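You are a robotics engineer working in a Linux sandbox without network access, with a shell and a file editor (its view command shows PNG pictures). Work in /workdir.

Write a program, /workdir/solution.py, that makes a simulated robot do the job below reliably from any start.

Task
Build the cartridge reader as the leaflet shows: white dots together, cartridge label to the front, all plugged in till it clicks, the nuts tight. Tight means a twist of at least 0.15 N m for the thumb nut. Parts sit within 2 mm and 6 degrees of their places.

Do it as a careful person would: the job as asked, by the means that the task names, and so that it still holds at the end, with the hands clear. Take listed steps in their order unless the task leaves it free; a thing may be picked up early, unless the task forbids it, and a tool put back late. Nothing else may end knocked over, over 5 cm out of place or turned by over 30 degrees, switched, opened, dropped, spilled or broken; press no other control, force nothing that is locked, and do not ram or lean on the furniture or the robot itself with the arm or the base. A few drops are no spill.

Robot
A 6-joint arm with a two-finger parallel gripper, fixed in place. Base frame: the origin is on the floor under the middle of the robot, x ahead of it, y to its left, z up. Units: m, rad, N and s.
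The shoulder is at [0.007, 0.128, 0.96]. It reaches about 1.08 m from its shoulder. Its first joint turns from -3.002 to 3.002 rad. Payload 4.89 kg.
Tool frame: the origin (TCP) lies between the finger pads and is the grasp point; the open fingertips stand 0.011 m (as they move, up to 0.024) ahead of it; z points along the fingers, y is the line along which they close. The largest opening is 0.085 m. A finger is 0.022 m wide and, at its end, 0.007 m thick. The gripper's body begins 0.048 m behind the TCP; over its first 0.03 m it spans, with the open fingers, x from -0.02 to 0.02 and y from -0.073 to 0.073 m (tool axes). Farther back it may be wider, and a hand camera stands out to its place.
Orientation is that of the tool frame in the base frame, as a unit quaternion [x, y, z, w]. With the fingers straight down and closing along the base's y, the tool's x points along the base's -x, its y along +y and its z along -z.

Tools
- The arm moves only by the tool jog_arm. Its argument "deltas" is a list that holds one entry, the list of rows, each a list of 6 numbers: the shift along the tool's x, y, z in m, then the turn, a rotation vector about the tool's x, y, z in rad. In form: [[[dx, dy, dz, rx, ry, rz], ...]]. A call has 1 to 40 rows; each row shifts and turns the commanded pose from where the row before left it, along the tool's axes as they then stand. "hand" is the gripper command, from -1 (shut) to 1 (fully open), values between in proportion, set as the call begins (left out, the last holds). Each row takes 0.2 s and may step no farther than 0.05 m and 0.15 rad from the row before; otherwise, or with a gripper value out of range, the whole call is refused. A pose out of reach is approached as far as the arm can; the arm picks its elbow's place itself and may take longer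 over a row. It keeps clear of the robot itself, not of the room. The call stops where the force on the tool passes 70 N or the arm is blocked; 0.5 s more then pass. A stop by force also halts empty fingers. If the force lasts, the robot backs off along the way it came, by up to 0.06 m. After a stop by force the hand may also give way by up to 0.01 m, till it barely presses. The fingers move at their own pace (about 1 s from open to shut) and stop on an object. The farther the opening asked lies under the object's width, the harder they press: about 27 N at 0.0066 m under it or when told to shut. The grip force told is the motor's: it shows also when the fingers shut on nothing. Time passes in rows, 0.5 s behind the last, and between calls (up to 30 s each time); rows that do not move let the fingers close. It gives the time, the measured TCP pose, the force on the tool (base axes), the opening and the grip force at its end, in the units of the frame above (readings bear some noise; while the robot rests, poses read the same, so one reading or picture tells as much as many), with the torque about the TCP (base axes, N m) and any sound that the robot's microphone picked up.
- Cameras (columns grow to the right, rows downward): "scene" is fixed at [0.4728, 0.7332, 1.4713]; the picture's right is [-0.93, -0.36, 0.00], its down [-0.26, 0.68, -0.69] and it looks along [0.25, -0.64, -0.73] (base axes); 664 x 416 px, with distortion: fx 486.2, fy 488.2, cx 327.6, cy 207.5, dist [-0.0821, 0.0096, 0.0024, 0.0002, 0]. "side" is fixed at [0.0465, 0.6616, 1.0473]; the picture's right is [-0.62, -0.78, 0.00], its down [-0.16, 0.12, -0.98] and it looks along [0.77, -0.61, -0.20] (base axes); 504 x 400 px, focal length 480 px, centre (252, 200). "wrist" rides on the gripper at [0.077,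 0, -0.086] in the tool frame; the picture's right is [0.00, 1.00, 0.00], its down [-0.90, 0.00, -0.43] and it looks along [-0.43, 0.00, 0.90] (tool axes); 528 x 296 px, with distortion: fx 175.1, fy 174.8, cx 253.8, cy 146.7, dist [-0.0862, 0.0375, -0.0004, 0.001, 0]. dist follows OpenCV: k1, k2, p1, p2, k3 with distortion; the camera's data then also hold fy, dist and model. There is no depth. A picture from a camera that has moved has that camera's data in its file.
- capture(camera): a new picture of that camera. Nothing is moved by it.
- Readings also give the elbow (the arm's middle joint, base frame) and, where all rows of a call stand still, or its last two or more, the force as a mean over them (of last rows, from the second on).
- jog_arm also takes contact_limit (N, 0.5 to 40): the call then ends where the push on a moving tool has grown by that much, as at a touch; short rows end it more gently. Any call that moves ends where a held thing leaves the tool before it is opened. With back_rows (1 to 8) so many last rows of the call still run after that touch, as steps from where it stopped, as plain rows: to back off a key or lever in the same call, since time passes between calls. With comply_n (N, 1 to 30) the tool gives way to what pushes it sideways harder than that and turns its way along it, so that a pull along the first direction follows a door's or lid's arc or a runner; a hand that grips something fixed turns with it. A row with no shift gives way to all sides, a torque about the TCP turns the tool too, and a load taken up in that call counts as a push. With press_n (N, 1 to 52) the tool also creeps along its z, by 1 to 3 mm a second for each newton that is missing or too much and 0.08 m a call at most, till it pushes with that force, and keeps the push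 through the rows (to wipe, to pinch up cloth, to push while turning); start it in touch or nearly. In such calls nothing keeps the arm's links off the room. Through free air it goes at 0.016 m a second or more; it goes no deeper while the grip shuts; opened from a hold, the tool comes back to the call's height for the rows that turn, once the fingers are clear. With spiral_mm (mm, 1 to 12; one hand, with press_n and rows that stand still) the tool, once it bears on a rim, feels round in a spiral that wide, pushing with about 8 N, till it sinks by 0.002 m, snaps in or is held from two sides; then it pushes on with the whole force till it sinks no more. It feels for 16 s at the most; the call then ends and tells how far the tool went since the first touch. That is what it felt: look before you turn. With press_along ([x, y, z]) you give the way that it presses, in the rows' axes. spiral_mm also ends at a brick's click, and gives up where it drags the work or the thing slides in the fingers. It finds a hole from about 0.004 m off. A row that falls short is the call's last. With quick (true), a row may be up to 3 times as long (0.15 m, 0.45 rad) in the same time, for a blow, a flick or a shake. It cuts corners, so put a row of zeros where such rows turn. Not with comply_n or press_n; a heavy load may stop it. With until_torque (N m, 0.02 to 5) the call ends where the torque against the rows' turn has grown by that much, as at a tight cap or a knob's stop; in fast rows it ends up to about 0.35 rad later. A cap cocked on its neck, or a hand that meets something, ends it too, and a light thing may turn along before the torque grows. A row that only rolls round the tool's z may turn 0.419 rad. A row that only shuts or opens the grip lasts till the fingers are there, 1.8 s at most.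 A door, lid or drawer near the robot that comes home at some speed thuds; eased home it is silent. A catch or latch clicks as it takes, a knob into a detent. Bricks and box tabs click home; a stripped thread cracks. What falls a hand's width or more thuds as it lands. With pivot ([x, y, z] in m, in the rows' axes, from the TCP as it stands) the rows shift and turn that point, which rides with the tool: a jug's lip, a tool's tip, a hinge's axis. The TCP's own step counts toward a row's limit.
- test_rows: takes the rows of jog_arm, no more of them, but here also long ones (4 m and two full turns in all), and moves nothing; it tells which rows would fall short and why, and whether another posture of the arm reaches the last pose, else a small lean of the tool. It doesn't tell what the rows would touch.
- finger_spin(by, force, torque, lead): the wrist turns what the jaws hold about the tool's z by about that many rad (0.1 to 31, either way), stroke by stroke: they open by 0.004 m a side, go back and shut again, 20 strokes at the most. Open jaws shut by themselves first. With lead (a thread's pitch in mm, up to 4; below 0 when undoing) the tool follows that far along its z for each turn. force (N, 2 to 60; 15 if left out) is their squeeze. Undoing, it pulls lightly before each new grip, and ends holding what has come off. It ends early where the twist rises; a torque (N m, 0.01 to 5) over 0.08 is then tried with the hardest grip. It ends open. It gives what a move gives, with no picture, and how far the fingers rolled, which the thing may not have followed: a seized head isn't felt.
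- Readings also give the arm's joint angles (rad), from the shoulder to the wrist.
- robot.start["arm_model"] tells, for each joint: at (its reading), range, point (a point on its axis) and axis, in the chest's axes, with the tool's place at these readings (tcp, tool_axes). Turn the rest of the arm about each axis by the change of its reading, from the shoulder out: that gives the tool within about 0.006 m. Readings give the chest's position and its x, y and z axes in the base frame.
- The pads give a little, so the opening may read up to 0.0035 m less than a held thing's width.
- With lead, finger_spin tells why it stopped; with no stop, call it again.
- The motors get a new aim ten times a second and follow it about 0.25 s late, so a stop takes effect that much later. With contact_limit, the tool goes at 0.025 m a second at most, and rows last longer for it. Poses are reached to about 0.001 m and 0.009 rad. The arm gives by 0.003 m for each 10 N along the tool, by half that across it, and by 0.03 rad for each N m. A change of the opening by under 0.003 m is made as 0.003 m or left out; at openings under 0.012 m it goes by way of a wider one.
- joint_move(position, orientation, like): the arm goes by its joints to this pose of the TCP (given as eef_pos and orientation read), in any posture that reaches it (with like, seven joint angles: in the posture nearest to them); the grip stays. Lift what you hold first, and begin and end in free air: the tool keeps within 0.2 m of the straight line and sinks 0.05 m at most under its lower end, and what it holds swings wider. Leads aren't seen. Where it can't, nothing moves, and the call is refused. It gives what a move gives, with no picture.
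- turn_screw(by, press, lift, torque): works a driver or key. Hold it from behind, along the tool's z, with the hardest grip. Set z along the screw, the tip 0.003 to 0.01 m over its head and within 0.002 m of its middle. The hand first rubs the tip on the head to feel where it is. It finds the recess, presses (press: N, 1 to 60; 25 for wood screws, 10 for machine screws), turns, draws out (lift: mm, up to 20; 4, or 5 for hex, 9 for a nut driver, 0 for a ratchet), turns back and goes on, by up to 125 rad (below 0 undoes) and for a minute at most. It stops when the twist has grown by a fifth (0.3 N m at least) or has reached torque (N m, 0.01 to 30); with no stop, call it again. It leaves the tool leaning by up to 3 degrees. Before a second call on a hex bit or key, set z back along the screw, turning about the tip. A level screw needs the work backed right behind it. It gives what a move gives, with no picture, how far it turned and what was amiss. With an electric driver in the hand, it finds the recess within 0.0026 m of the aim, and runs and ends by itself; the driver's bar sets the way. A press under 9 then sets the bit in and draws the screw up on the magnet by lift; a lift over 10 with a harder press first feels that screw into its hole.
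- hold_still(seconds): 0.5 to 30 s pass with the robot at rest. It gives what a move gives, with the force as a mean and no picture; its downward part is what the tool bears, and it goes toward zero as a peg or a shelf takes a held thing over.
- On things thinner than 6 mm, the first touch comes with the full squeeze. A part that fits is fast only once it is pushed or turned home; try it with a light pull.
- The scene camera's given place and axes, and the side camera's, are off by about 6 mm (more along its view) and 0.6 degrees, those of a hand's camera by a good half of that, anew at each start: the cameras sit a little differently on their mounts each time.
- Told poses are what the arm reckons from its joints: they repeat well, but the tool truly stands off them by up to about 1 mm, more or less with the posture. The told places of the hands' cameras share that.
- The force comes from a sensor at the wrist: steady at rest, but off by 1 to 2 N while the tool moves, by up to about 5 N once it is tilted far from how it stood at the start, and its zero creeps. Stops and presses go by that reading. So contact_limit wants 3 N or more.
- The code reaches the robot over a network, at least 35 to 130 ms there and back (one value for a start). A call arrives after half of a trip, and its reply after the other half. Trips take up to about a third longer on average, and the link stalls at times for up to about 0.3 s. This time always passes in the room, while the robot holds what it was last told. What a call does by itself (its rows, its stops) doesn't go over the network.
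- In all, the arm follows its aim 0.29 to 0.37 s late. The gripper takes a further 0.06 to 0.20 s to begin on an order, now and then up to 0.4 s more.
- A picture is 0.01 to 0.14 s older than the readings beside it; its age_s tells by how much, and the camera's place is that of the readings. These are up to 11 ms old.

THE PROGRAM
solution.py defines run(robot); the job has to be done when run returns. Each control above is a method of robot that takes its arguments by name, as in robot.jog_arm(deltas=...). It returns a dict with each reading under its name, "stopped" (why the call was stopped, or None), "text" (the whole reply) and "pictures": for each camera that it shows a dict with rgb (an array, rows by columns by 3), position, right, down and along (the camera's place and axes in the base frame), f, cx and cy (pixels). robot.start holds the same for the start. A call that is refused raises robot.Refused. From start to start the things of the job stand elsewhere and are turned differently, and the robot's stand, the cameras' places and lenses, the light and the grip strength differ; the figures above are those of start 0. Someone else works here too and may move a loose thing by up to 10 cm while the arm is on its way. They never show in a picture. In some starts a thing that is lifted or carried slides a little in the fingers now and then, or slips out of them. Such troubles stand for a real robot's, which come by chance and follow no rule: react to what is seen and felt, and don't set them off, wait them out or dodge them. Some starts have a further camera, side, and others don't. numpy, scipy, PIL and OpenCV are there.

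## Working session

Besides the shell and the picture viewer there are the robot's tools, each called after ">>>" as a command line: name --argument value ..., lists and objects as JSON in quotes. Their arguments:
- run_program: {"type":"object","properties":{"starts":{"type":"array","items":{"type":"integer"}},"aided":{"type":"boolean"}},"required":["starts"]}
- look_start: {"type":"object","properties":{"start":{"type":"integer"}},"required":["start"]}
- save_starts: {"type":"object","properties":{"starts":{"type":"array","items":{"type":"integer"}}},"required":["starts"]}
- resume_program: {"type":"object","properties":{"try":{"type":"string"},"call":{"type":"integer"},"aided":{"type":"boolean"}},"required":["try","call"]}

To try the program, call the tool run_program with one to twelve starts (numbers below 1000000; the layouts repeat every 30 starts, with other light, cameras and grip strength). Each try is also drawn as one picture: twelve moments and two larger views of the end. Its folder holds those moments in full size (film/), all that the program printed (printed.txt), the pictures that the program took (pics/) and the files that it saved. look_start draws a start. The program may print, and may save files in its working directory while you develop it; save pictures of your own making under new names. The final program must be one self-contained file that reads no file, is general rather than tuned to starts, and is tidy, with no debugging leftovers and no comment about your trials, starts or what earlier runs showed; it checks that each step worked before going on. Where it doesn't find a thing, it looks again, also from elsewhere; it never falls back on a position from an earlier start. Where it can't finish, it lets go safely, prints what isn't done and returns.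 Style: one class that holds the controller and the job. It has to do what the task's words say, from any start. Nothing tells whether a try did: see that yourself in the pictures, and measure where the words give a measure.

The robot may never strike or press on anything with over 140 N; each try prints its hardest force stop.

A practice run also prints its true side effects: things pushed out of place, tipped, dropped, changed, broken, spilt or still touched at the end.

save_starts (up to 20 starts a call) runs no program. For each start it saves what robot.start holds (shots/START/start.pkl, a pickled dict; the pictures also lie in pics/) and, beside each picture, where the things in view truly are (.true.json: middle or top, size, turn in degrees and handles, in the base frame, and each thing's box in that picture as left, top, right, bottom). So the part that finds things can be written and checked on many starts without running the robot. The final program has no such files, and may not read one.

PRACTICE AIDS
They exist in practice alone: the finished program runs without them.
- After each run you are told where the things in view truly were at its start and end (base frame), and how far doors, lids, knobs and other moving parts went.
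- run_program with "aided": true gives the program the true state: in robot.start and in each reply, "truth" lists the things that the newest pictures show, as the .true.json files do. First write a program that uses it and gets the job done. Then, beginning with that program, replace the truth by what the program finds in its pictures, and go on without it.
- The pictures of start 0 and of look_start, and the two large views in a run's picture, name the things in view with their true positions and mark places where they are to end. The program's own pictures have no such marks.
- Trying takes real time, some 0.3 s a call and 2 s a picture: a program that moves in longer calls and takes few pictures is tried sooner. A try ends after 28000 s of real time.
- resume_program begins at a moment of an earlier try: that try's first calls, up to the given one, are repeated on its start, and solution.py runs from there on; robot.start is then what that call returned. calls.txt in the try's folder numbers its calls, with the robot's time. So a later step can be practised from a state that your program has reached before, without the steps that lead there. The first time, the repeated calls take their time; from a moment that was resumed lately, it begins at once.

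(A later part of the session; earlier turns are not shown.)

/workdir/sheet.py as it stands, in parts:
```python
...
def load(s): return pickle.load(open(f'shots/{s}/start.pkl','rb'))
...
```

View /workdir/v/a.png

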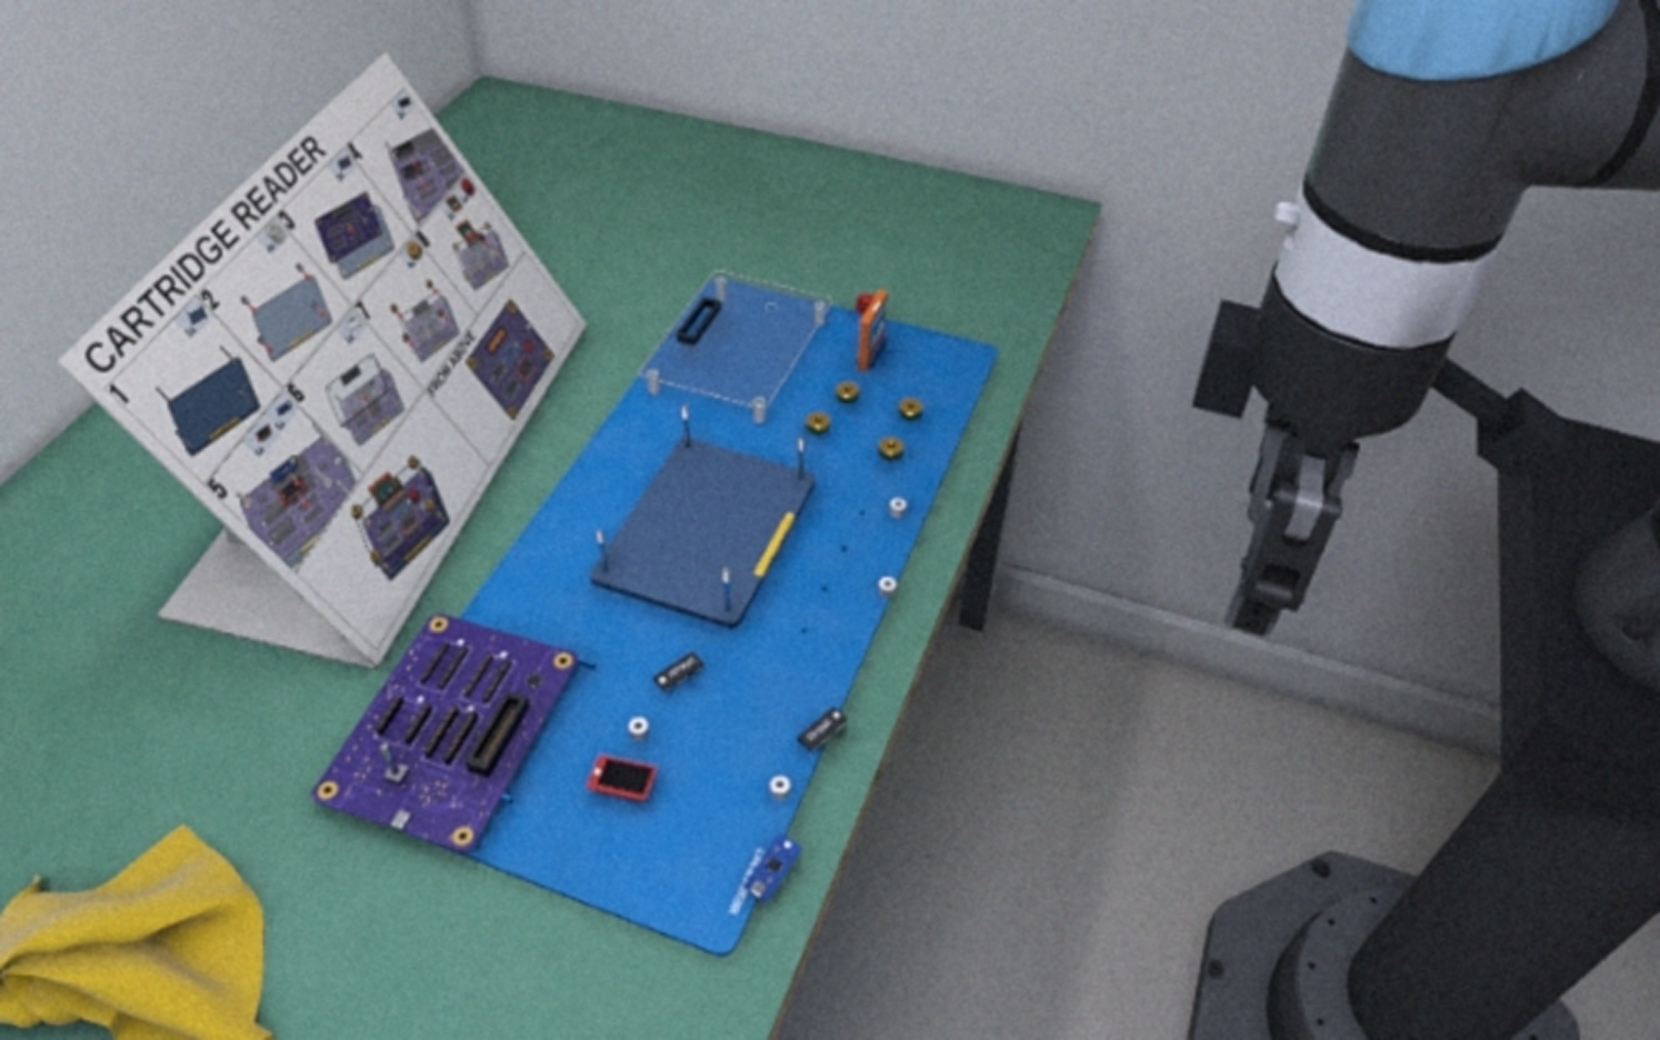

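View /workdir/v/b.png

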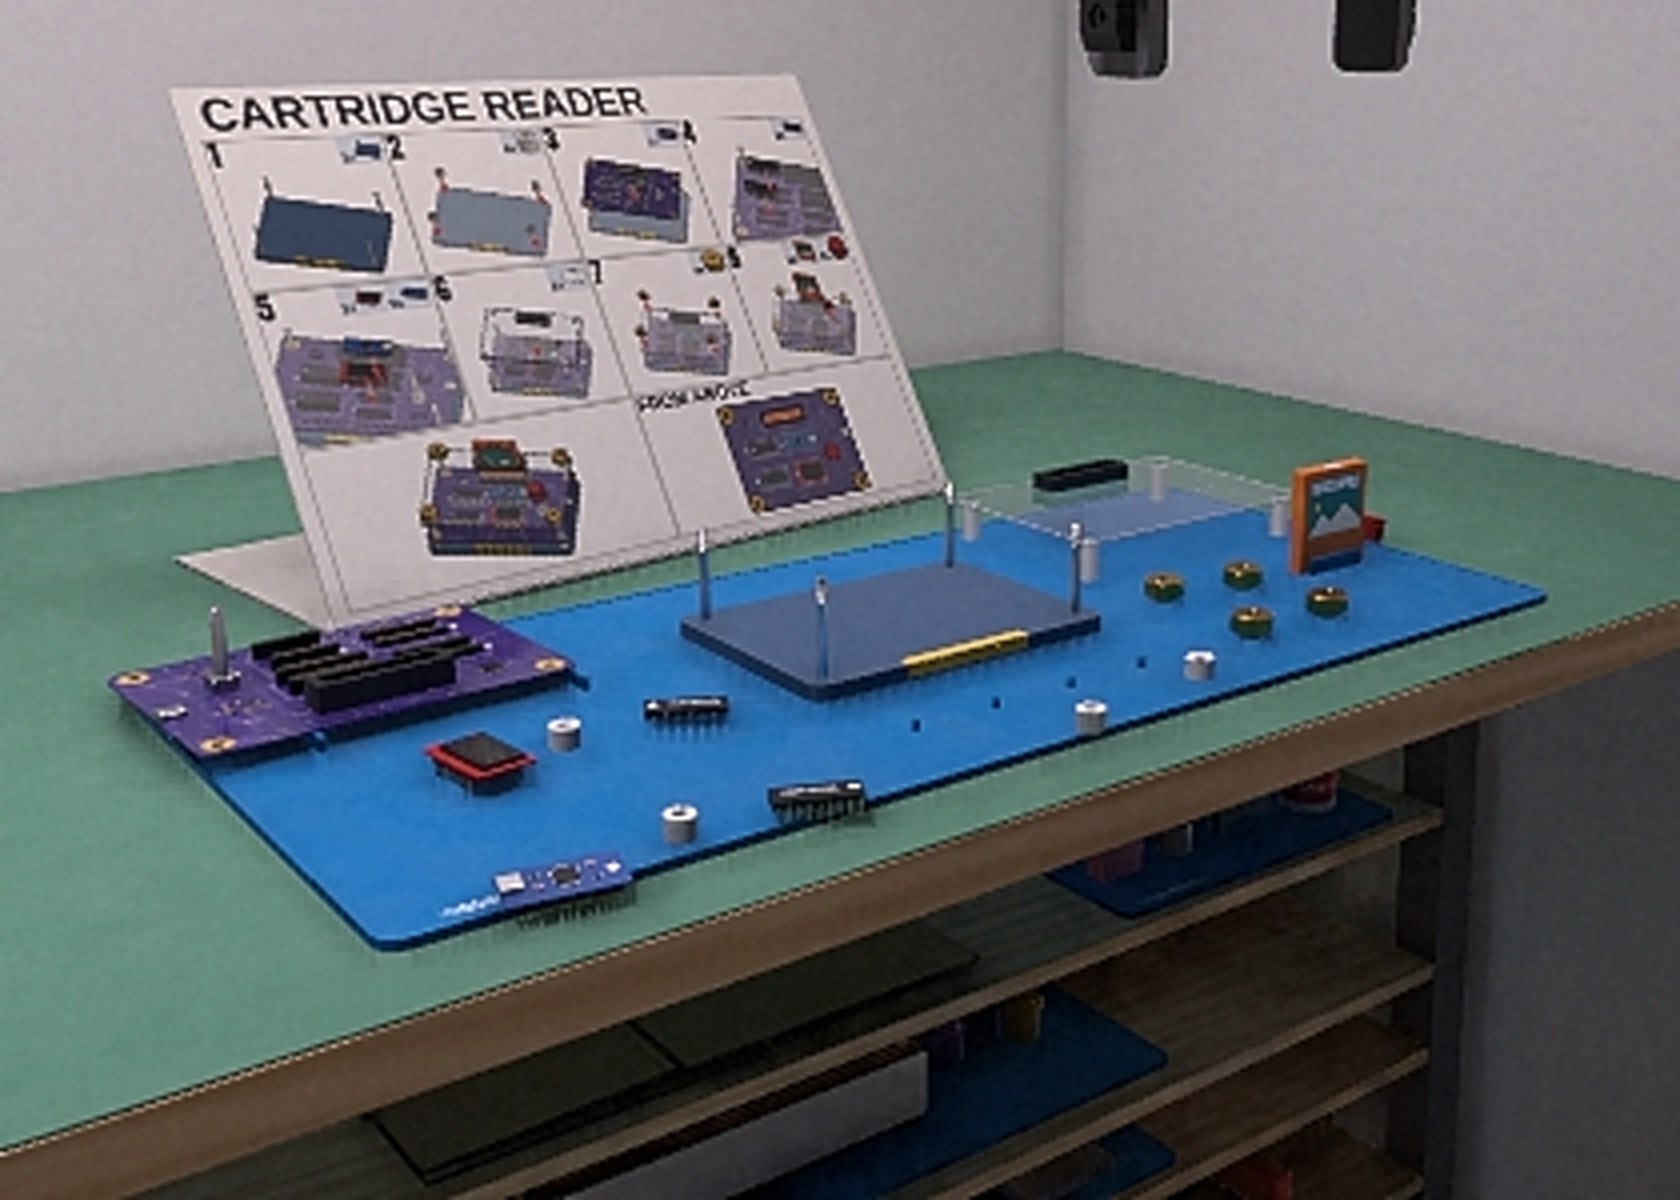

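View /workdir/v/sheet0.png

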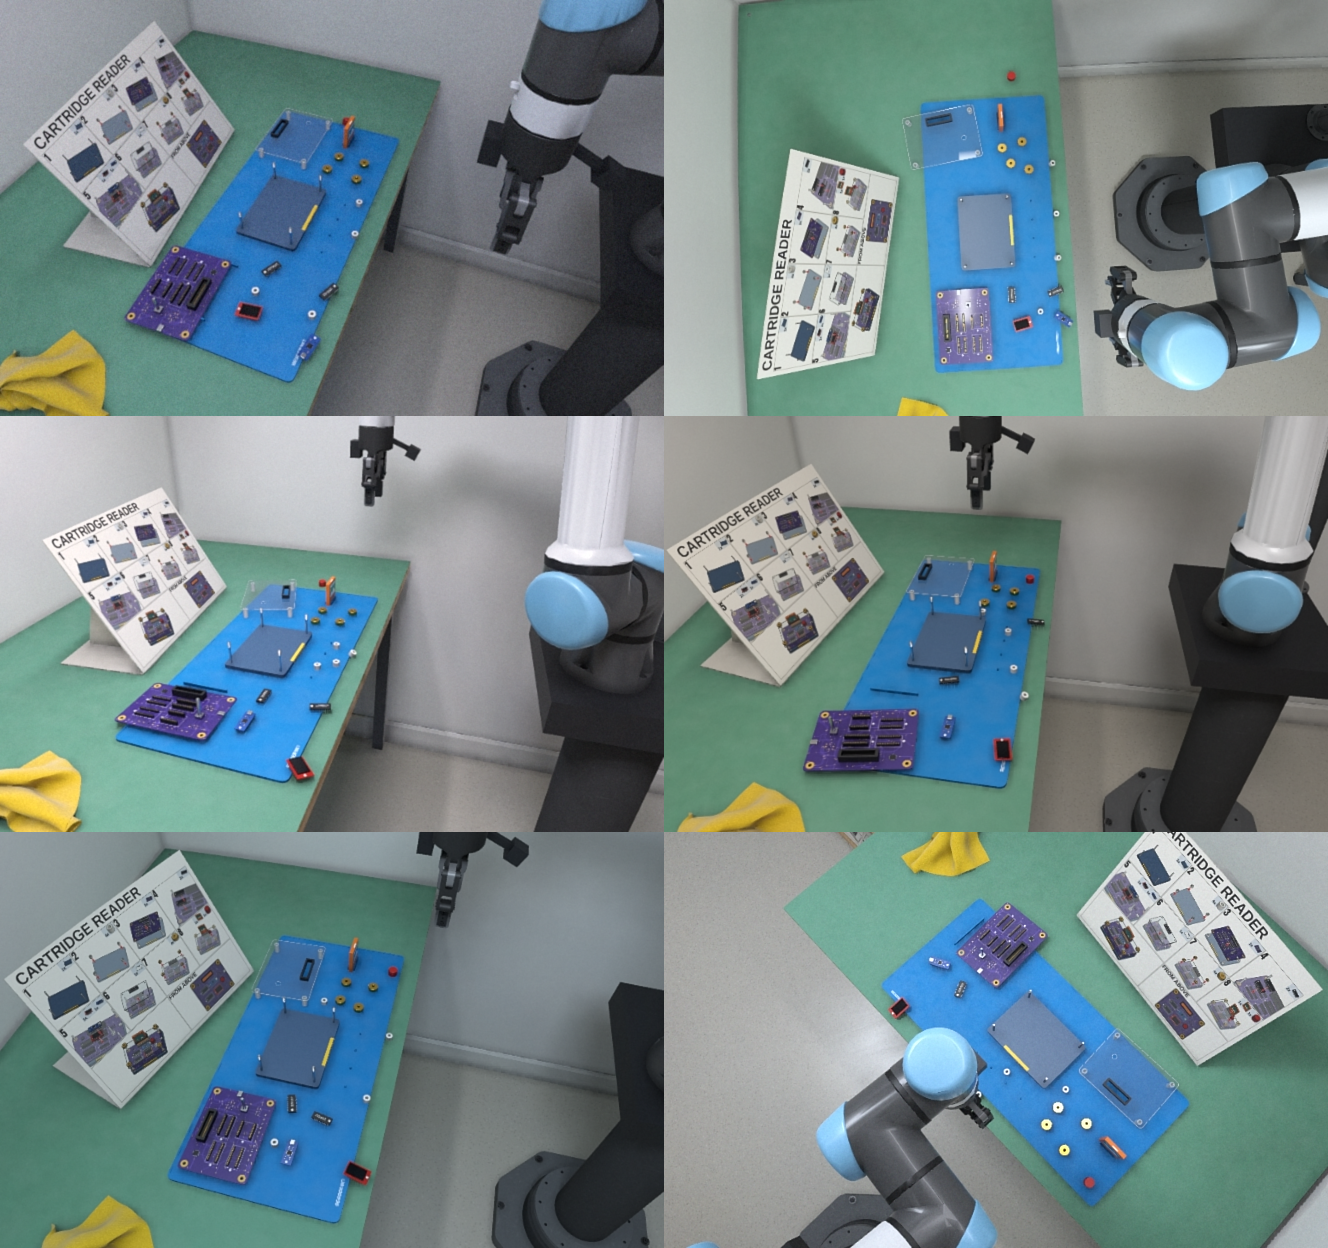

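View /workdir/v/sheet1.png

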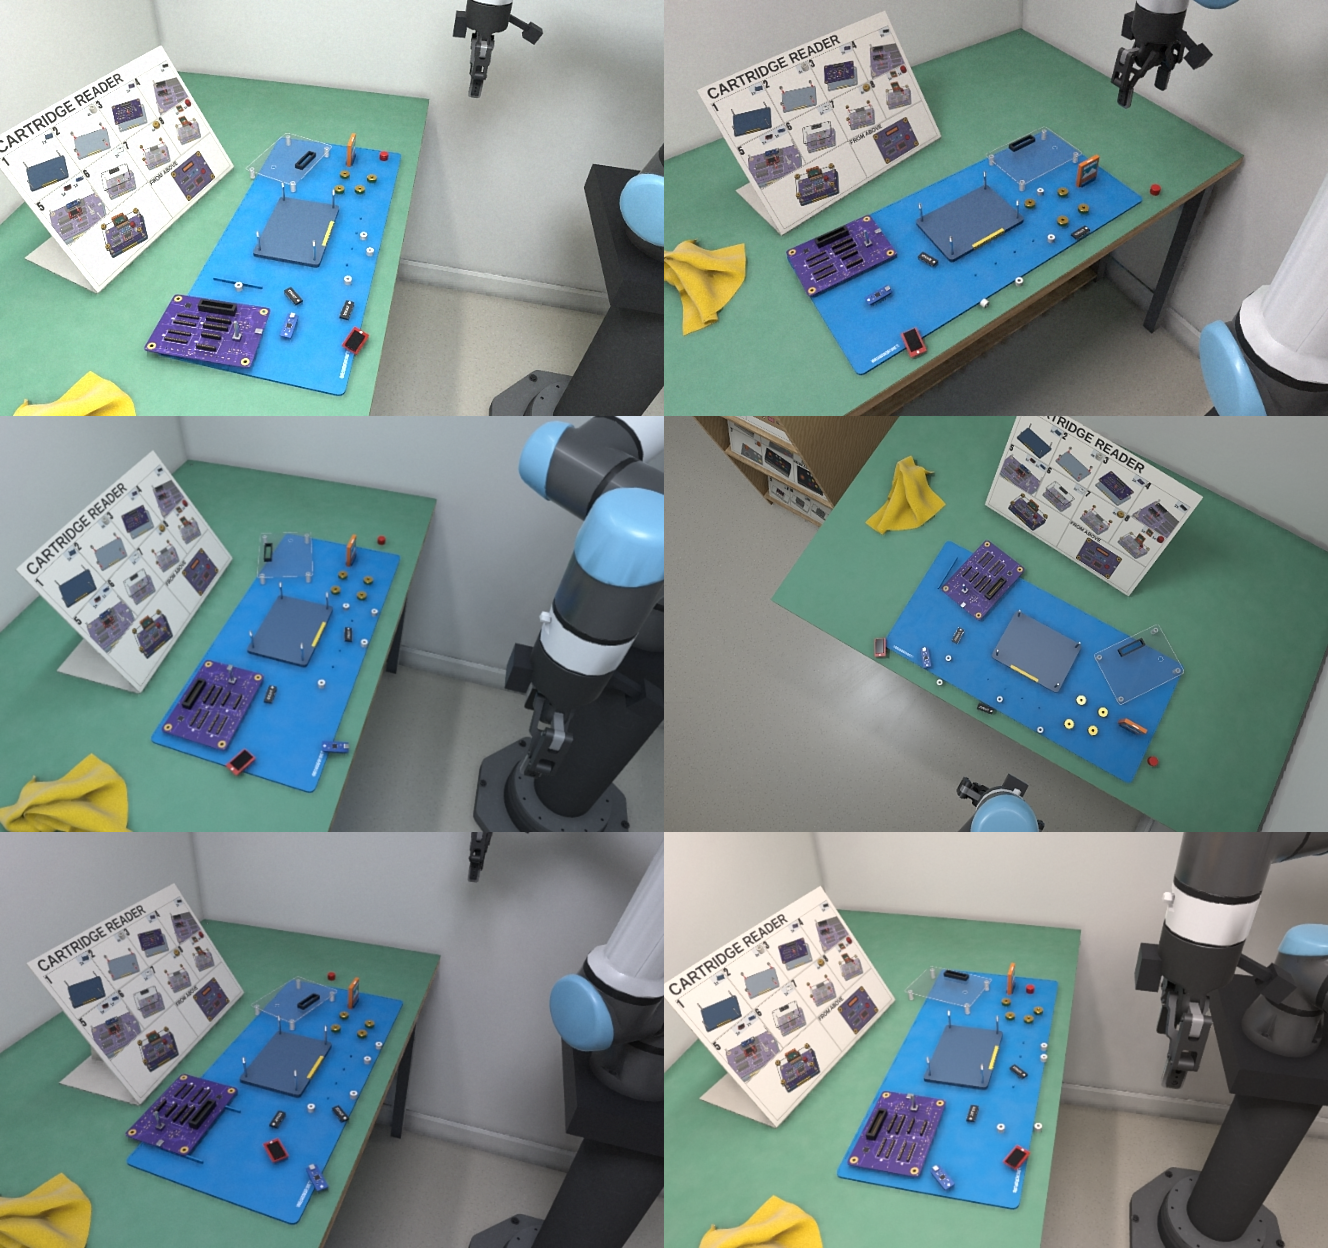

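View /workdir/v/sheet2.png

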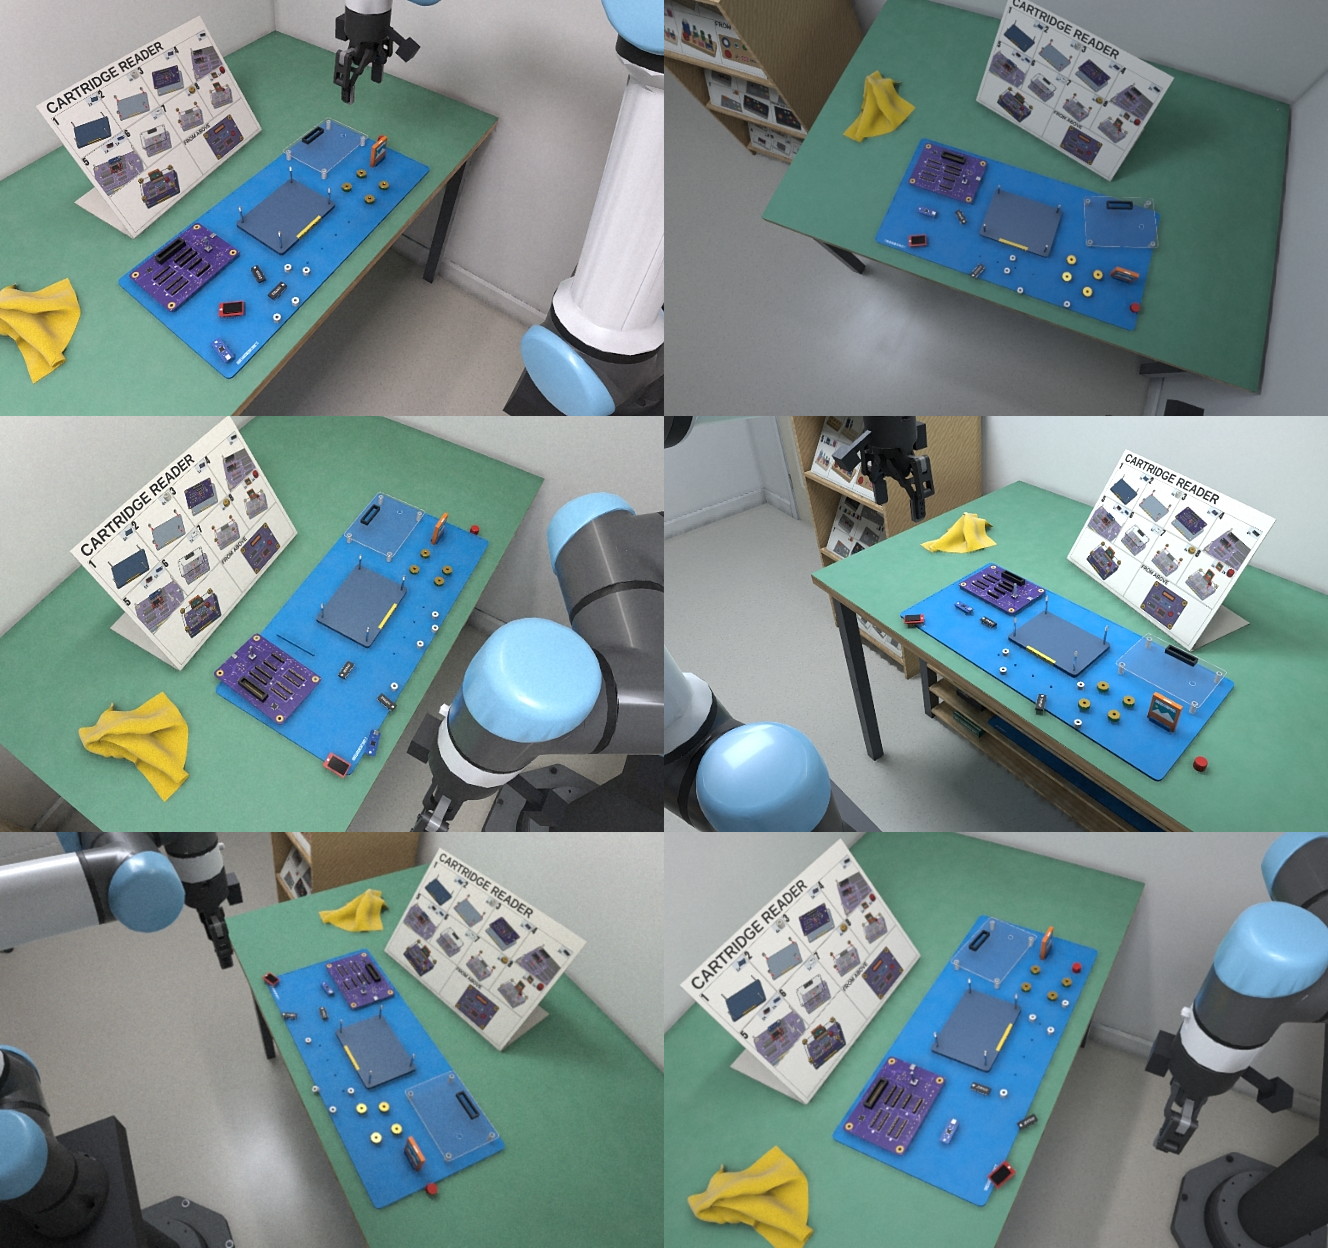

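```bash
cd /workdir; cat > tr.py <<'E'
import json,glob,pickle,numpy as np
def truth(s):
    out=[]
    for c in ['scene','side','wrist']:
        try: t=json.load(open(f'shots/{s}/pics/000_{c}.true.json'))['things']
        except FileNotFoundError: continue
        for x in t:
            if not any(y['name']==x['name'] and np.allclose(y['centre'],x['centre'],atol=.002) for y in out): out.append(x)
    return out
if __name__=='__main__':
  by={}
  for s in range(30):
    d=pickle.load(open(f'shots/{s}/start.pkl','rb'))
    T=truth(s)
    print(s,d['eef_pos'],len(T),list(d['pictures']),d['chest position'],d['joint angles'], 'f',d['pictures']['wrist']['f'])
    for t in T: by.setdefault(t['name'],[]).append((s,t))
  for n,l in by.items():
    c=np.array([t['centre'] for s,t in l])
    print(n,len(l),c.min(0),c.max(0),set(tuple(t['size']) for s,t in l),'tilts',[(s,t['tilt']) for s,t in l if t['tilt']>0])
    if n in('reader board','clear cover','game cartridge'): print([(s,t['yaw'],t['centre']) for s,t in l])
E
python3 tr.py
```

```text
0 [0.4036, 0.2868, 1.0424] 16 ['scene', 'wrist', 'side'] [0.0001, -0.0001, 0.96] [0.391, -0.124, 0.0, 1.946, 1.822, 1.569, 0.389] f 175.1
1 [0.5302, 0.1817, 1.0721] 16 ['scene', 'wrist', 'side'] [-0.0001, -0.0, 0.96] [0.099, 0.002, 0.0, 1.751, 1.752, 1.571, 0.099] f 175.1
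2 [0.5411, -0.2482, 1.0078] 16 ['scene', 'wrist', 'side'] [0.0, 0.0001, 0.9598] [-0.726, 0.131, 0.0, 1.782, 1.911, 1.571, -0.726] f 175.1
3 [0.5866, -0.0382, 1.0127] 16 ['scene', 'wrist', 'side'] [-0.0001, -0.0001, 0.9601] [-0.33, 0.094, 0.0, 1.81, 1.904, 1.571, -0.328] f 175.1
4 [0.5605, 0.0068, 1.0827] 16 ['scene', 'wrist', 'side'] [0.0, 0.0001, 0.9599] [-0.257, -0.012, 0.0, 1.737, 1.724, 1.571, -0.257] f 175.1
5 [0.5828, 0.0935, 0.9827] 16 ['scene', 'wrist', 'side'] [-0.0002, -0.0, 0.9598] [-0.079, 0.129, 0.0, 1.852, 1.979, 1.571, -0.077] f 175.1
6 [0.4464, -0.1226, 0.9984] 16 ['scene', 'wrist', 'side'] [0.0001, 0.0, 0.96] [-0.644, -0.201, 0.0, 2.126, 1.923, 1.571, -0.644] f 175.1
7 [0.545, -0.1301, 1.0056] 16 ['scene', 'wrist', 'side'] [0.0001, 0.0, 0.96] [-0.532, 0.038, 0.0, 1.89, 1.929, 1.571, -0.532] f 175.1
8 [0.3117, 0.4725, 0.9895] 16 ['scene', 'wrist', 'side'] [-0.0, -0.0002, 0.9598] [0.829, 0.133, 0.0, 1.831, 1.962, 1.571, 0.829] f 175.1
9 [0.5229, 0.0187, 0.9872] 16 ['scene', 'wrist', 'side'] [0.0, -0.0002, 0.9599] [-0.255, -0.038, 0.0, 2.016, 1.977, 1.569, -0.255] f 175.1
10 [0.4124, -0.2318, 1.056] 16 ['scene', 'wrist', 'side'] [-0.0001, -0.0001, 0.9601] [-0.906, -0.199, 0.0, 1.97, 1.772, 1.571, -0.906] f 175.1
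11 [0.3694, 0.4231, 1.0583] 16 ['scene', 'wrist', 'side'] [0.0002, -0.0001, 0.9601] [0.681, 0.056, 0.0, 1.73, 1.785, 1.569, 0.682] f 175.1
12 [0.6221, -0.1197, 1.0006] 16 ['scene', 'wrist', 'side'] [0.0002, -0.0, 0.96] [-0.445, 0.215, 0.0, 1.702, 1.915, 1.569, -0.45] f 175.1
13 [0.4199, -0.2454, 1.0906] 16 ['scene', 'wrist', 'side'] [-0.0, -0.0, 0.9598] [-0.911, -0.178, 0.0, 1.864, 1.688, 1.571, -0.911] f 175.1
14 [0.4466, 0.386, 1.0284] 16 ['scene', 'wrist', 'side'] [-0.0001, -0.0, 0.9598] [0.538, 0.127, 0.0, 1.731, 1.857, 1.571, 0.538] f 175.1
15 [0.4485, 0.2537, 1.078] 16 ['scene', 'wrist', 'side'] [0.0001, 0.0002, 0.96] [0.286, -0.101, 0.0, 1.834, 1.735, 1.571, 0.286] f 175.1
16 [0.4648, 0.2019, 1.0752] 16 ['scene', 'wrist', 'side'] [-0.0, 0.0001, 0.9602] [0.162, -0.129, 0.0, 1.864, 1.737, 1.571, 0.162] f 175.1
17 [0.4759, 0.3282, 1.0172] 16 ['scene', 'wrist', 'side'] [0.0001, -0.0002, 0.9602] [0.412, 0.096, 0.0, 1.796, 1.892, 1.571, 0.412] f 175.1
18 [0.546, 0.1257, 1.078] 16 ['scene', 'wrist', 'side'] [0.0001, 0.0001, 0.96] [-0.014, -0.007, 0.0, 1.744, 1.738, 1.576, -0.014] f 175.1
19 [0.4891, 0.2837, 1.0823] 16 ['scene', 'wrist', 'side'] [-0.0001, -0.0, 0.9602] [0.321, 0.021, 0.0, 1.705, 1.728, 1.573, 0.319] f 175.1
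20 [0.5198, 0.2155, 1.022] 16 ['scene', 'wrist', 'side'] [-0.0, 0.0001, 0.96] [0.171, 0.04, 0.0, 1.845, 1.883, 1.571, 0.171] f 175.1
21 [0.3458, -0.3296, 1.0667] 16 ['scene', 'wrist', 'side'] [-0.0002, 0.0001, 0.9599] [-1.169, -0.168, 0.0, 1.918, 1.752, 1.571, -1.171] f 175.1
22 [0.3624, -0.4058, 1.0166] 16 ['scene', 'wrist', 'side'] [-0.0, -0.0001, 0.9601] [-1.199, 0.04, 0.0, 1.857, 1.897, 1.571, -1.199] f 175.1
23 [0.577, -0.1049, 1.0602] 16 ['scene', 'wrist', 'side'] [0.0001, 0.0, 0.9599] [-0.457, 0.063, 0.0, 1.719, 1.782, 1.571, -0.457] f 175.1
24 [0.6073, 0.0338, 1.0508] 16 ['scene', 'wrist', 'side'] [0.0001, -0.0, 0.96] [-0.187, 0.117, 0.0, 1.684, 1.801, 1.571, -0.187] f 175.1
25 [0.4869, 0.2528, 0.9935] 16 ['scene', 'wrist', 'side'] [0.0, -0.0001, 0.96] [0.26, 0.035, 0.0, 1.925, 1.962, 1.571, 0.262] f 175.1
26 [0.4302, -0.2397, 1.0479] 16 ['scene', 'wrist', 'side'] [0.0001, 0.0, 0.9601] [-0.883, -0.145, 0.0, 1.95, 1.805, 1.571, -0.883] f 175.1
27 [0.3965, 0.4564, 0.9979] 16 ['scene', 'wrist', 'side'] [0.0, 0.0001, 0.9598] [0.696, 0.197, 0.0, 1.73, 1.927, 1.571, 0.695] f 175.1
28 [0.5605, 0.0026, 1.0545] 16 ['scene', 'wrist', 'side'] [0.0001, -0.0, 0.9601] [-0.265, 0.0, 0.0, 1.798, 1.798, 1.571, -0.265] f 175.1
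29 [0.433, -0.2225, 1.041] 16 ['scene', 'wrist', 'side'] [-0.0, 0.0001, 0.96] [-0.852, -0.157, 0.0, 1.977, 1.82, 1.571, -0.852] f 175.1
spacer 120 [ 0.467 -0.14   0.745] [0.794 0.386 0.749] {(0.013, 0.013, 0.01)} tilts [(1, 20), (1, 32), (2, 30), (3, 22), (7, 90), (16, 30), (18, 30), (20, 34), (20, 22), (23, 90)]
reader board 30 [0.71  0.201 0.768] [0.927 0.401 0.771] {(0.17, 0.124, 0.04)} tilts [(2, 4), (5, 4), (6, 5), (9, 4), (14, 4), (18, 7), (24, 4)]
[(0, 93.0, [0.875, 0.376, 0.771]), (1, -90.0, [0.8, 0.251, 0.771]), (2, -179.0, [0.762, 0.262, 0.768]), (3, 11.0, [0.714, 0.356, 0.771]), (4, -90.0, [0.85, 0.301, 0.771]), (5, -177.0, [0.881, 0.291, 0.768]), (6, -176.0, [0.807, 0.345, 0.769]), (7, -93.0, [0.761, 0.371, 0.771]), (8, -90.0, [0.8, 0.401, 0.771]), (9, 168.0, [0.927, 0.281, 0.768]), (10, 90.0, [0.796, 0.329, 0.771]), (11, -90.0, [0.75, 0.351, 0.771]), (12, -90.0, [0.75, 0.251, 0.771]), (13, -90.0, [0.85, 0.251, 0.771]), (14, -5.0, [0.804, 0.277, 0.768]), (15, -90.0, [0.75, 0.301, 0.771]), (16, -90.0, [0.8, 0.301, 0.771]), (17, -90.0, [0.9, 0.351, 0.771]), (18, 172.0, [0.876, 0.328, 0.769]), (19, -42.0, [0.71, 0.322, 0.771]), (20, -90.0, [0.75, 0.401, 0.771]), (21, -90.0, [0.85, 0.201, 0.771]), (22, -64.0, [0.814, 0.239, 0.771]), (23, -90.0, [0.8, 0.351, 0.771]), (24, -179.0, [0.761, 0.291, 0.768]), (25, 144.0, [0.72, 0.262, 0.771]), (26, -90.0, [0.85, 0.301, 0.771]), (27, 159.0, [0.716, 0.233, 0.771]), (28, -90.0, [0.85, 0.401, 0.771]), (29, -90.0, [0.8, 0.351, 0.771])]
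clear cover 30 [ 0.7   -0.229  0.759] [ 0.92  -0.023  0.761] {(0.172, 0.126, 0.034)} tilts [(1, 2), (11, 2), (23, 2)]
[(0, -90.0, [0.85, -0.079, 0.761]), (1, -172.0, [0.824, -0.192, 0.759]), (2, 109.0, [0.777, -0.177, 0.761]), (3, -90.0, [0.7, -0.129, 0.761]), (4, 92.0, [0.862, -0.103, 0.761]), (5, 93.0, [0.862, -0.104, 0.761]), (6, 75.0, [0.813, -0.122, 0.761]), (7, -90.0, [0.75, -0.079, 0.761]), (8, -69.0, [0.832, -0.025, 0.761]), (9, -36.0, [0.92, -0.132, 0.761]), (10, 75.0, [0.758, -0.065, 0.761]), (11, 167.0, [0.777, -0.08, 0.759]), (12, -90.0, [0.75, -0.179, 0.761]), (13, -72.0, [0.86, -0.189, 0.761]), (14, -90.0, [0.8, -0.179, 0.761]), (15, -90.0, [0.75, -0.129, 0.761]), (16, -90.0, [0.8, -0.129, 0.761]), (17, -98.0, [0.887, -0.067, 0.761]), (18, -90.0, [0.85, -0.179, 0.761]), (19, -90.0, [0.7, -0.129, 0.761]), (20, -90.0, [0.75, -0.029, 0.761]), (21, -173.0, [0.854, -0.202, 0.761]), (22, -90.0, [0.8, -0.229, 0.761]), (23, 165.0, [0.826, -0.079, 0.759]), (24, 76.0, [0.792, -0.128, 0.761]), (25, -90.0, [0.7, -0.179, 0.761]), (26, -90.0, [0.85, -0.129, 0.761]), (27, -90.0, [0.7, -0.179, 0.761]), (28, -63.0, [0.878, -0.023, 0.761]), (29, -90.0, [0.8, -0.079, 0.761])]
memory chip 60 [ 0.467 -0.067  0.746] [0.801 0.353 0.749] {(0.036, 0.016, 0.008)} tilts [(3, 9), (8, 8), (9, 15), (11, 3), (17, 15), (19, 15), (26, 15), (27, 12)]
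controller module 30 [0.47  0.25  0.748] [0.785 0.457 0.751] {(0.046, 0.018, 0.013)} tilts [(0, 15), (1, 9), (8, 8), (14, 15), (19, 10), (20, 15), (26, 15)]
display module 30 [0.489 0.211 0.748] [0.742 0.496 0.75 ] {(0.042, 0.027, 0.012)} tilts [(2, 10), (4, 9), (5, 14), (6, 10), (7, 13), (9, 10), (14, 10), (17, 10), (29, 10)]
thumb nut 120 [ 0.505 -0.209  0.75 ] [0.785 0.046 0.75 ] {(0.021, 0.021, 0.012)} tilts []
menu knob 30 [ 0.477 -0.343  0.747] [ 0.763 -0.103  0.751] {(0.02, 0.02, 0.015)} tilts [(0, 14), (12, 13), (16, 14), (21, 13)]
game cartridge 30 [ 0.585 -0.276  0.773] [ 0.785 -0.076  0.773] {(0.052, 0.009, 0.058)} tilts []
[(0, -90.0, [0.735, -0.126, 0.773]), (1, -90.0, [0.685, -0.226, 0.773]), (2, -90.0, [0.635, -0.226, 0.773]), (3, -90.0, [0.585, -0.176, 0.773]), (4, -90.0, [0.735, -0.176, 0.773]), (5, -90.0, [0.735, -0.176, 0.773]), (6, -90.0, [0.685, -0.176, 0.773]), (7, -90.0, [0.635, -0.126, 0.773]), (8, -90.0, [0.685, -0.076, 0.773]), (9, -90.0, [0.785, -0.176, 0.773]), (10, -90.0, [0.635, -0.126, 0.773]), (11, -90.0, [0.635, -0.126, 0.773]), (12, -90.0, [0.635, -0.226, 0.773]), (13, -90.0, [0.735, -0.226, 0.773]), (14, -90.0, [0.685, -0.226, 0.773]), (15, -90.0, [0.635, -0.176, 0.773]), (16, -90.0, [0.685, -0.176, 0.773]), (17, -90.0, [0.785, -0.126, 0.773]), (18, -90.0, [0.735, -0.226, 0.773]), (19, -90.0, [0.585, -0.176, 0.773]), (20, -90.0, [0.635, -0.076, 0.773]), (21, -90.0, [0.735, -0.276, 0.773]), (22, -90.0, [0.685, -0.276, 0.773]), (23, -90.0, [0.685, -0.126, 0.773]), (24, -90.0, [0.635, -0.176, 0.773]), (25, -90.0, [0.585, -0.226, 0.773]), (26, -90.0, [0.735, -0.176, 0.773]), (27, -90.0, [0.585, -0.226, 0.773]), (28, -90.0, [0.735, -0.076, 0.773]), (29, -90.0, [0.685, -0.126, 0.773])]
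```

>>> look_start --start 7

```text
time: 0.0
eef_pos: [0.545, -0.1301, 1.0056]
orientation: [0.0, 1.0, 0.0, 0.0]
ft_force: [0.0, 0.0, 0.0]
wrist_torque: [0.0, 0.0, 0.0]
width: 0.0852
grip_force: 0.1
joint angles: [-0.532, 0.038, 0.0, 1.89, 1.929, 1.571, -0.532]
elbow: [0.0779, -0.0019, 1.3848]
chest position: [0.0001, 0.0, 0.96]
chest axes: [[1.0, 0.0004, 0.0], [-0.0004, 1.0, 0.0], [0.0, 0.0, 1.0]]
pictures: runs/003_start7/pics/000_scene.png, runs/003_start7/pics/000_wrist.png, runs/003_start7/pics/000_side.png
```

```bash
cd /workdir; cat > solution.py <<'E'
import numpy as np, pickle
from scipy.spatial.transform import Rotation as Rot
def down(yaw,tilt=0):
    # tool x points along -x at yaw 0
    R=np.array([[-1,0,0],[0,1,0],[0,0,-1.]])
    return Rot.from_euler('z',yaw).as_matrix()@R@Rot.from_euler('y',tilt).as_matrix()
class C:
    def __init__(s,r):
        s.r=r; s.last=r.start; s.log=[]
    def pose(s): return np.array(s.last['eef_pos']),Rot.from_quat(s.last['orientation']).as_matrix()
    def go(s,p,R,**k):
        p0,R0=s.pose()
        rv=Rot.from_matrix(R0.T@R).as_rotvec()
        n=int(max(1,np.ceil(np.linalg.norm(p-p0)/.04),np.ceil(np.linalg.norm(rv)/.13)))
        rows=[];Rc=R0
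        for i in range(n):
            rows.append(list(Rc.T@(p-p0)/n)+list(rv/n)); Rc=Rc@Rot.from_rotvec(rv/n).as_matrix()
        s.last=s.r.jog_arm(deltas=[rows],**k)
        print(np.round(p,4),s.last['eef_pos'],s.last['stopped'],list(s.last['pictures']))
    def cap(s,c='wrist'):
        o=s.r.capture(camera=c); s.log.append(o); return o
def run(robot):
    c=C(robot)
    print(dir(robot))
    print(robot.start.get('truth'))
    c.go(np.array([.6,.15,1.0]),down(0))
    print(c.last['text'])
    o=c.cap(); print(o['text']); print(o.keys())
    c.go(np.array([.75,.15,.95]),down(0)); c.cap()
    c.go(np.array([.75,.15,.95]),down(0,.44)); c.cap()
    c.go(np.array([.85,.15,.92]),down(0,-.3)); c.cap()
    c.go(np.array([.85,.15,.86]),down(0)); c.cap()
    c.go(np.array([.86,.37,.86]),down(0)); c.cap()
    c.go(np.array([.86,.37,.82]),down(0)); c.cap()
    c.go(np.array([.74,.33,.80]),down(0)); c.cap()
    c.go(np.array([.64,.33,.80]),down(0)); c.cap()
    c.go(np.array([.70,0,.85]),down(0)); c.cap()
    c.go(np.array([.70,-.03,.80]),down(0)); c.cap()
    c.go(np.array([.85,-.08,.85]),down(0)); c.cap()
    c.go(np.array([.75,-.15,.85]),down(0)); c.cap()
    c.cap('scene');c.cap('side')
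    pickle.dump(c.log,open('log.pkl','wb'))
E
```

```text
(no output)
```

>>> run_program --starts '[0]' --aided true

```text
start 0: the program ran to its end; ended at 21 s after 28 calls; force stops 0; side effects: none; picture: runs/004_start0/film.png
truly, at the start (base frame, m): spacer middle [0.648, 0.058, 0.749], turned 158.0 degrees; spacer middle [0.75, 0.329, 0.749], turned -7.0 degrees; spacer middle [0.64, 0.336, 0.749], turned -124.0 degrees; spacer middle [0.629, 0.142, 0.749], turned -65.0 degrees; reader board middle [0.875, 0.376, 0.771], turned 93.0 degrees; clear cover middle [0.85, -0.079, 0.761], turned -90.0 degrees; memory chip middle [0.745, 0.274, 0.748], turned -118.0 degrees; memory chip middle [0.63, 0.282, 0.748], turned 67.0 degrees; controller module middle [0.623, 0.393, 0.748], turned 81.0 degrees; display module middle [0.742, 0.37, 0.75], turned -172.0 degrees; thumb nut middle [0.745, -0.011, 0.75], turned -73.0 degrees; thumb nut middle [0.735, -0.059, 0.75], turned -90.0 degrees; thumb nut middle [0.675, -0.004, 0.75], turned -90.0 degrees; thumb nut middle [0.675, -0.059, 0.75], turned -90.0 degrees; menu knob middle [0.763, -0.192, 0.75], turned -162.0 degrees; game cartridge middle [0.735, -0.126, 0.773], turned -90.0 degrees
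truly, at the end (base frame, m): spacer middle [0.648, 0.058, 0.749], turned 158.0 degrees; spacer middle [0.75, 0.329, 0.749], turned -7.0 degrees; spacer middle [0.64, 0.336, 0.749], turned -124.0 degrees; spacer middle [0.629, 0.142, 0.749], turned -65.0 degrees; reader board middle [0.875, 0.376, 0.771], turned 93.0 degrees; clear cover middle [0.85, -0.079, 0.761], turned -90.0 degrees; memory chip middle [0.745, 0.274, 0.748], turned -118.0 degrees; memory chip middle [0.63, 0.282, 0.748], turned 67.0 degrees; controller module middle [0.623, 0.393, 0.748], turned 81.0 degrees; display module middle [0.742, 0.37, 0.75], turned -172.0 degrees; thumb nut middle [0.745, -0.011, 0.75], turned -73.0 degrees; thumb nut middle [0.735, -0.059, 0.75], turned -90.0 degrees; thumb nut middle [0.675, -0.004, 0.75], turned -90.0 degrees; thumb nut middle [0.675, -0.059, 0.75], turned -90.0 degrees; menu knob middle [0.763, -0.192, 0.75], turned -162.0 degrees; game cartridge middle [0.735, -0.126, 0.773], turned -90.0 degrees
ilt': 0, 'foot_top_z': [0.744, 0.752]}, {'name': 'memory chip', 'centre': [0.63, 0.282, 0.748], 'size': [0.036, 0.016, 0.008], 'yaw': 67.0, 'tilt': 0, 'foot_top_z': [0.744, 0.752]}, {'name': 'controller module', 'centre': [0.623, 0.393, 0.748], 'size': [0.046, 0.018, 0.013], 'yaw': 81.0, 'tilt': 15, 'foot_top_z': [0.74, 0.757]}, {'name': 'display module', 'centre': [0.742, 0.37, 0.75], 'size': [0.042, 0.027, 0.012], 'yaw': -172.0, 'tilt': 0, 'foot_top_z': [0.744, 0.756]}, {'name': 'thumb nut', 'centre': [0.745, -0.011, 0.75], 'size': [0.021, 0.021, 0.012], 'yaw': -73.0, 'tilt': 0, 'foot_top_z': [0.744, 0.756]}, {'name': 'thumb nut', 'centre': [0.735, -0.059, 0.75], 'size': [0.021, 0.021, 0.012], 'yaw': -90.0, 'tilt': 0, 'foot_top_z': [0.744, 0.756]}, {'name':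 'thumb nut', 'centre': [0.675, -0.004, 0.75], 'size': [0.021, 0.021, 0.012], 'yaw': -90.0, 'tilt': 0, 'foot_top_z': [0.744, 0.756]}, {'name': 'thumb nut', 'centre': [0.675, -0.059, 0.75], 'size': [0.021, 0.021, 0.012], 'yaw': -90.0, 'tilt': 0, 'foot_top_z': [0.744, 0.756]}, {'name': 'menu knob', 'centre': [0.763, -0.192, 0.75], 'size': [0.02, 0.02, 0.015], 'yaw': -162.0, 'tilt': 14, 'foot_top_z': [0.739, 0.76]}, {'name': 'game cartridge', 'centre': [0.735, -0.126, 0.773], 'size': [0.052, 0.009, 0.058], 'yaw': -90.0, 'tilt': 0, 'foot_top_z': [0.744, 0.802]}]
[0.6  0.15 1.  ] [0.6004, 0.149, 0.9994] None []
time: 2.2
eef_pos: [0.6004, 0.149, 0.9994]
orientation: [-0.001, 1.0, 0.001, -0.001]
ft_force: [0.2, -0.5, 0.5]
wrist_torque: [0.05, 0.03, -0.01]
width: 0.0853
grip_force: 0.1
joint angles: [0.026, 0.183, 0.0, 1.744, 1.923, 1.569, 0.026]
elbow: [0.1371, 0.0091, 1.3781]
joints allow a turn about the tool's z of: [2.967, -2.967]
chest position: [0.0001, -0.0001, 0.96]
chest axes: [[1.0, -0.0001, 0.0], [0.0001, 1.0, 0.0], [0.0, 0.0, 1.0]]
taken
dict_keys(['stopped', 'text', 'taken', 'truth', 'pictures'])
[0.75 0.15 0.95] [0.7494, 0.1496, 0.9508] None []
[0.75 0.15 0.95] [0.7503, 0.1505, 0.9509] None []
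[0.85 0.15 0.92] [0.8499, 0.1493, 0.9191] None []
[0.85 0.15 0.86] [0.8494, 0.1504, 0.8605] None []
[0.86 0.37 0.86] [0.8603, 0.3702, 0.8615] None []
[0.86 0.37 0.82] [0.8603, 0.3696, 0.8197] None []
[0.74 0.33 0.8 ] [0.7395, 0.3301, 0.8001] None []
[0.64 0.33 0.8 ] [0.64, 0.3305, 0.8007] None []
[0.7  0.   0.85] [0.7003, 0.0001, 0.8488] None []
[ 0.7  -0.03  0.8 ] [0.6996, -0.0299, 0.7991] None []
[ 0.85 -0.08  0.85] [0.8504, -0.0799, 0.8509] None []
[ 0.75 -0.15  0.85] [0.7499, -0.1498, 0.8491] None []
```

```bash
cd /workdir; ls -R runs/004_start0 | head -80; cat runs/004_start0/calls.txt; head -c 1500 runs/004_start0/printed.txt
```

```text
runs/004_start0:
calls.txt
film
film.png
log.pkl
pics
printed.txt
solution.py

runs/004_start0/film:
00_0s.png
01_0s.png
02_5s.png
03_5s.png
04_11s.png
05_11s.png
06_17s.png
07_17s.png
08_21s.png
09_21s.png
10_21s.png
11_21s.png

runs/004_start0/pics:
000_scene.json
000_scene.png
000_side.json
000_side.png
000_wrist.json
000_wrist.png
002_wrist.json
002_wrist.png
004_wrist.json
004_wrist.png
007_wrist.json
007_wrist.png
009_wrist.json
009_wrist.png
011_wrist.json
011_wrist.png
014_wrist.json
014_wrist.png
016_wrist.json
016_wrist.png
018_wrist.json
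018_wrist.png
020_wrist.json
020_wrist.png
023_wrist.json
023_wrist.png
025_wrist.json
025_wrist.png
027_wrist.json
027_wrist.png
029_wrist.json
029_wrist.png
030_scene.json
030_scene.png
031_side.json
031_side.png
1 2.2 s jog_arm
2 2.2 s capture
3 3.9 s jog_arm
4 3.9 s capture
5 5.4 s jog_arm
6 5.4 s capture
7 7.2 s jog_arm
8 7.3 s capture
9 8.6 s jog_arm
10 8.6 s capture
11 10.6 s jog_arm
12 10.6 s capture
13 11.7 s jog_arm
14 11.7 s capture
15 13.2 s jog_arm
16 13.2 s capture
17 14.5 s jog_arm
18 14.5 s capture
19 17.0 s jog_arm
20 17.0 s capture
21 18.1 s jog_arm
22 18.1 s capture
23 19.8 s jog_arm
24 19.8 s capture
25 21.2 s jog_arm
26 21.3 s capture
27 21.3 s capture
28 21.4 s capture
['Refused', '__class__', '__delattr__', '__dict__', '__dir__', '__doc__', '__eq__', '__firstlineno__', '__format__', '__ge__', '__getattr__', '__getattribute__', '__getstate__', '__gt__', '__hash__', '__init__', '__init_subclass__', '__le__', '__lt__', '__module__', '__ne__', '__new__', '__reduce__', '__reduce_ex__', '__repr__', '__setattr__', '__sizeof__', '__static_attributes__', '__str__', '__subclasshook__', '__weakref__', '_answer', '_n', 'start']
[{'name': 'spacer', 'centre': [0.648, 0.058, 0.749], 'size': [0.013, 0.013, 0.01], 'yaw': 158.0, 'tilt': 0, 'foot_top_z': [0.744, 0.754]}, {'name': 'spacer', 'centre': [0.75, 0.329, 0.749], 'size': [0.013, 0.013, 0.01], 'yaw': -7.0, 'tilt': 0, 'foot_top_z': [0.744, 0.754]}, {'name': 'spacer', 'centre': [0.64, 0.336, 0.749], 'size': [0.013, 0.013, 0.01], 'yaw': -124.0, 'tilt': 0, 'foot_top_z': [0.744, 0.754]}, {'name': 'spacer', 'centre': [0.629, 0.142, 0.749], 'size': [0.013, 0.013, 0.01], 'yaw': -65.0, 'tilt': 0, 'foot_top_z': [0.744, 0.754]}, {'name': 'reader board', 'centre': [0.875, 0.376, 0.771], 'size': [0.17, 0.124, 0.04], 'yaw':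 93.0, 'tilt': 0, 'foot_top_z': [0.751, 0.79]}, {'name': 'clear cover', 'centre': [0.85, -0.079, 0.761], 'size': [0.172, 0.126, 0.034], 'yaw': -90.0, 'tilt': 0, 'foot_top_z': [0.744, 0.778]}, {'name': 'memory chip', 'centre': [0.745, 0.274, 0.748], 'size': [0.036, 0.016, 0.008], 'yaw': -118.0, 'tilt': 0, 'foot_top_z': [0.744, 0.752]}, {'name': 'memory chip', 'centre': [0.63, 0.282, 0.748], 'size'
```

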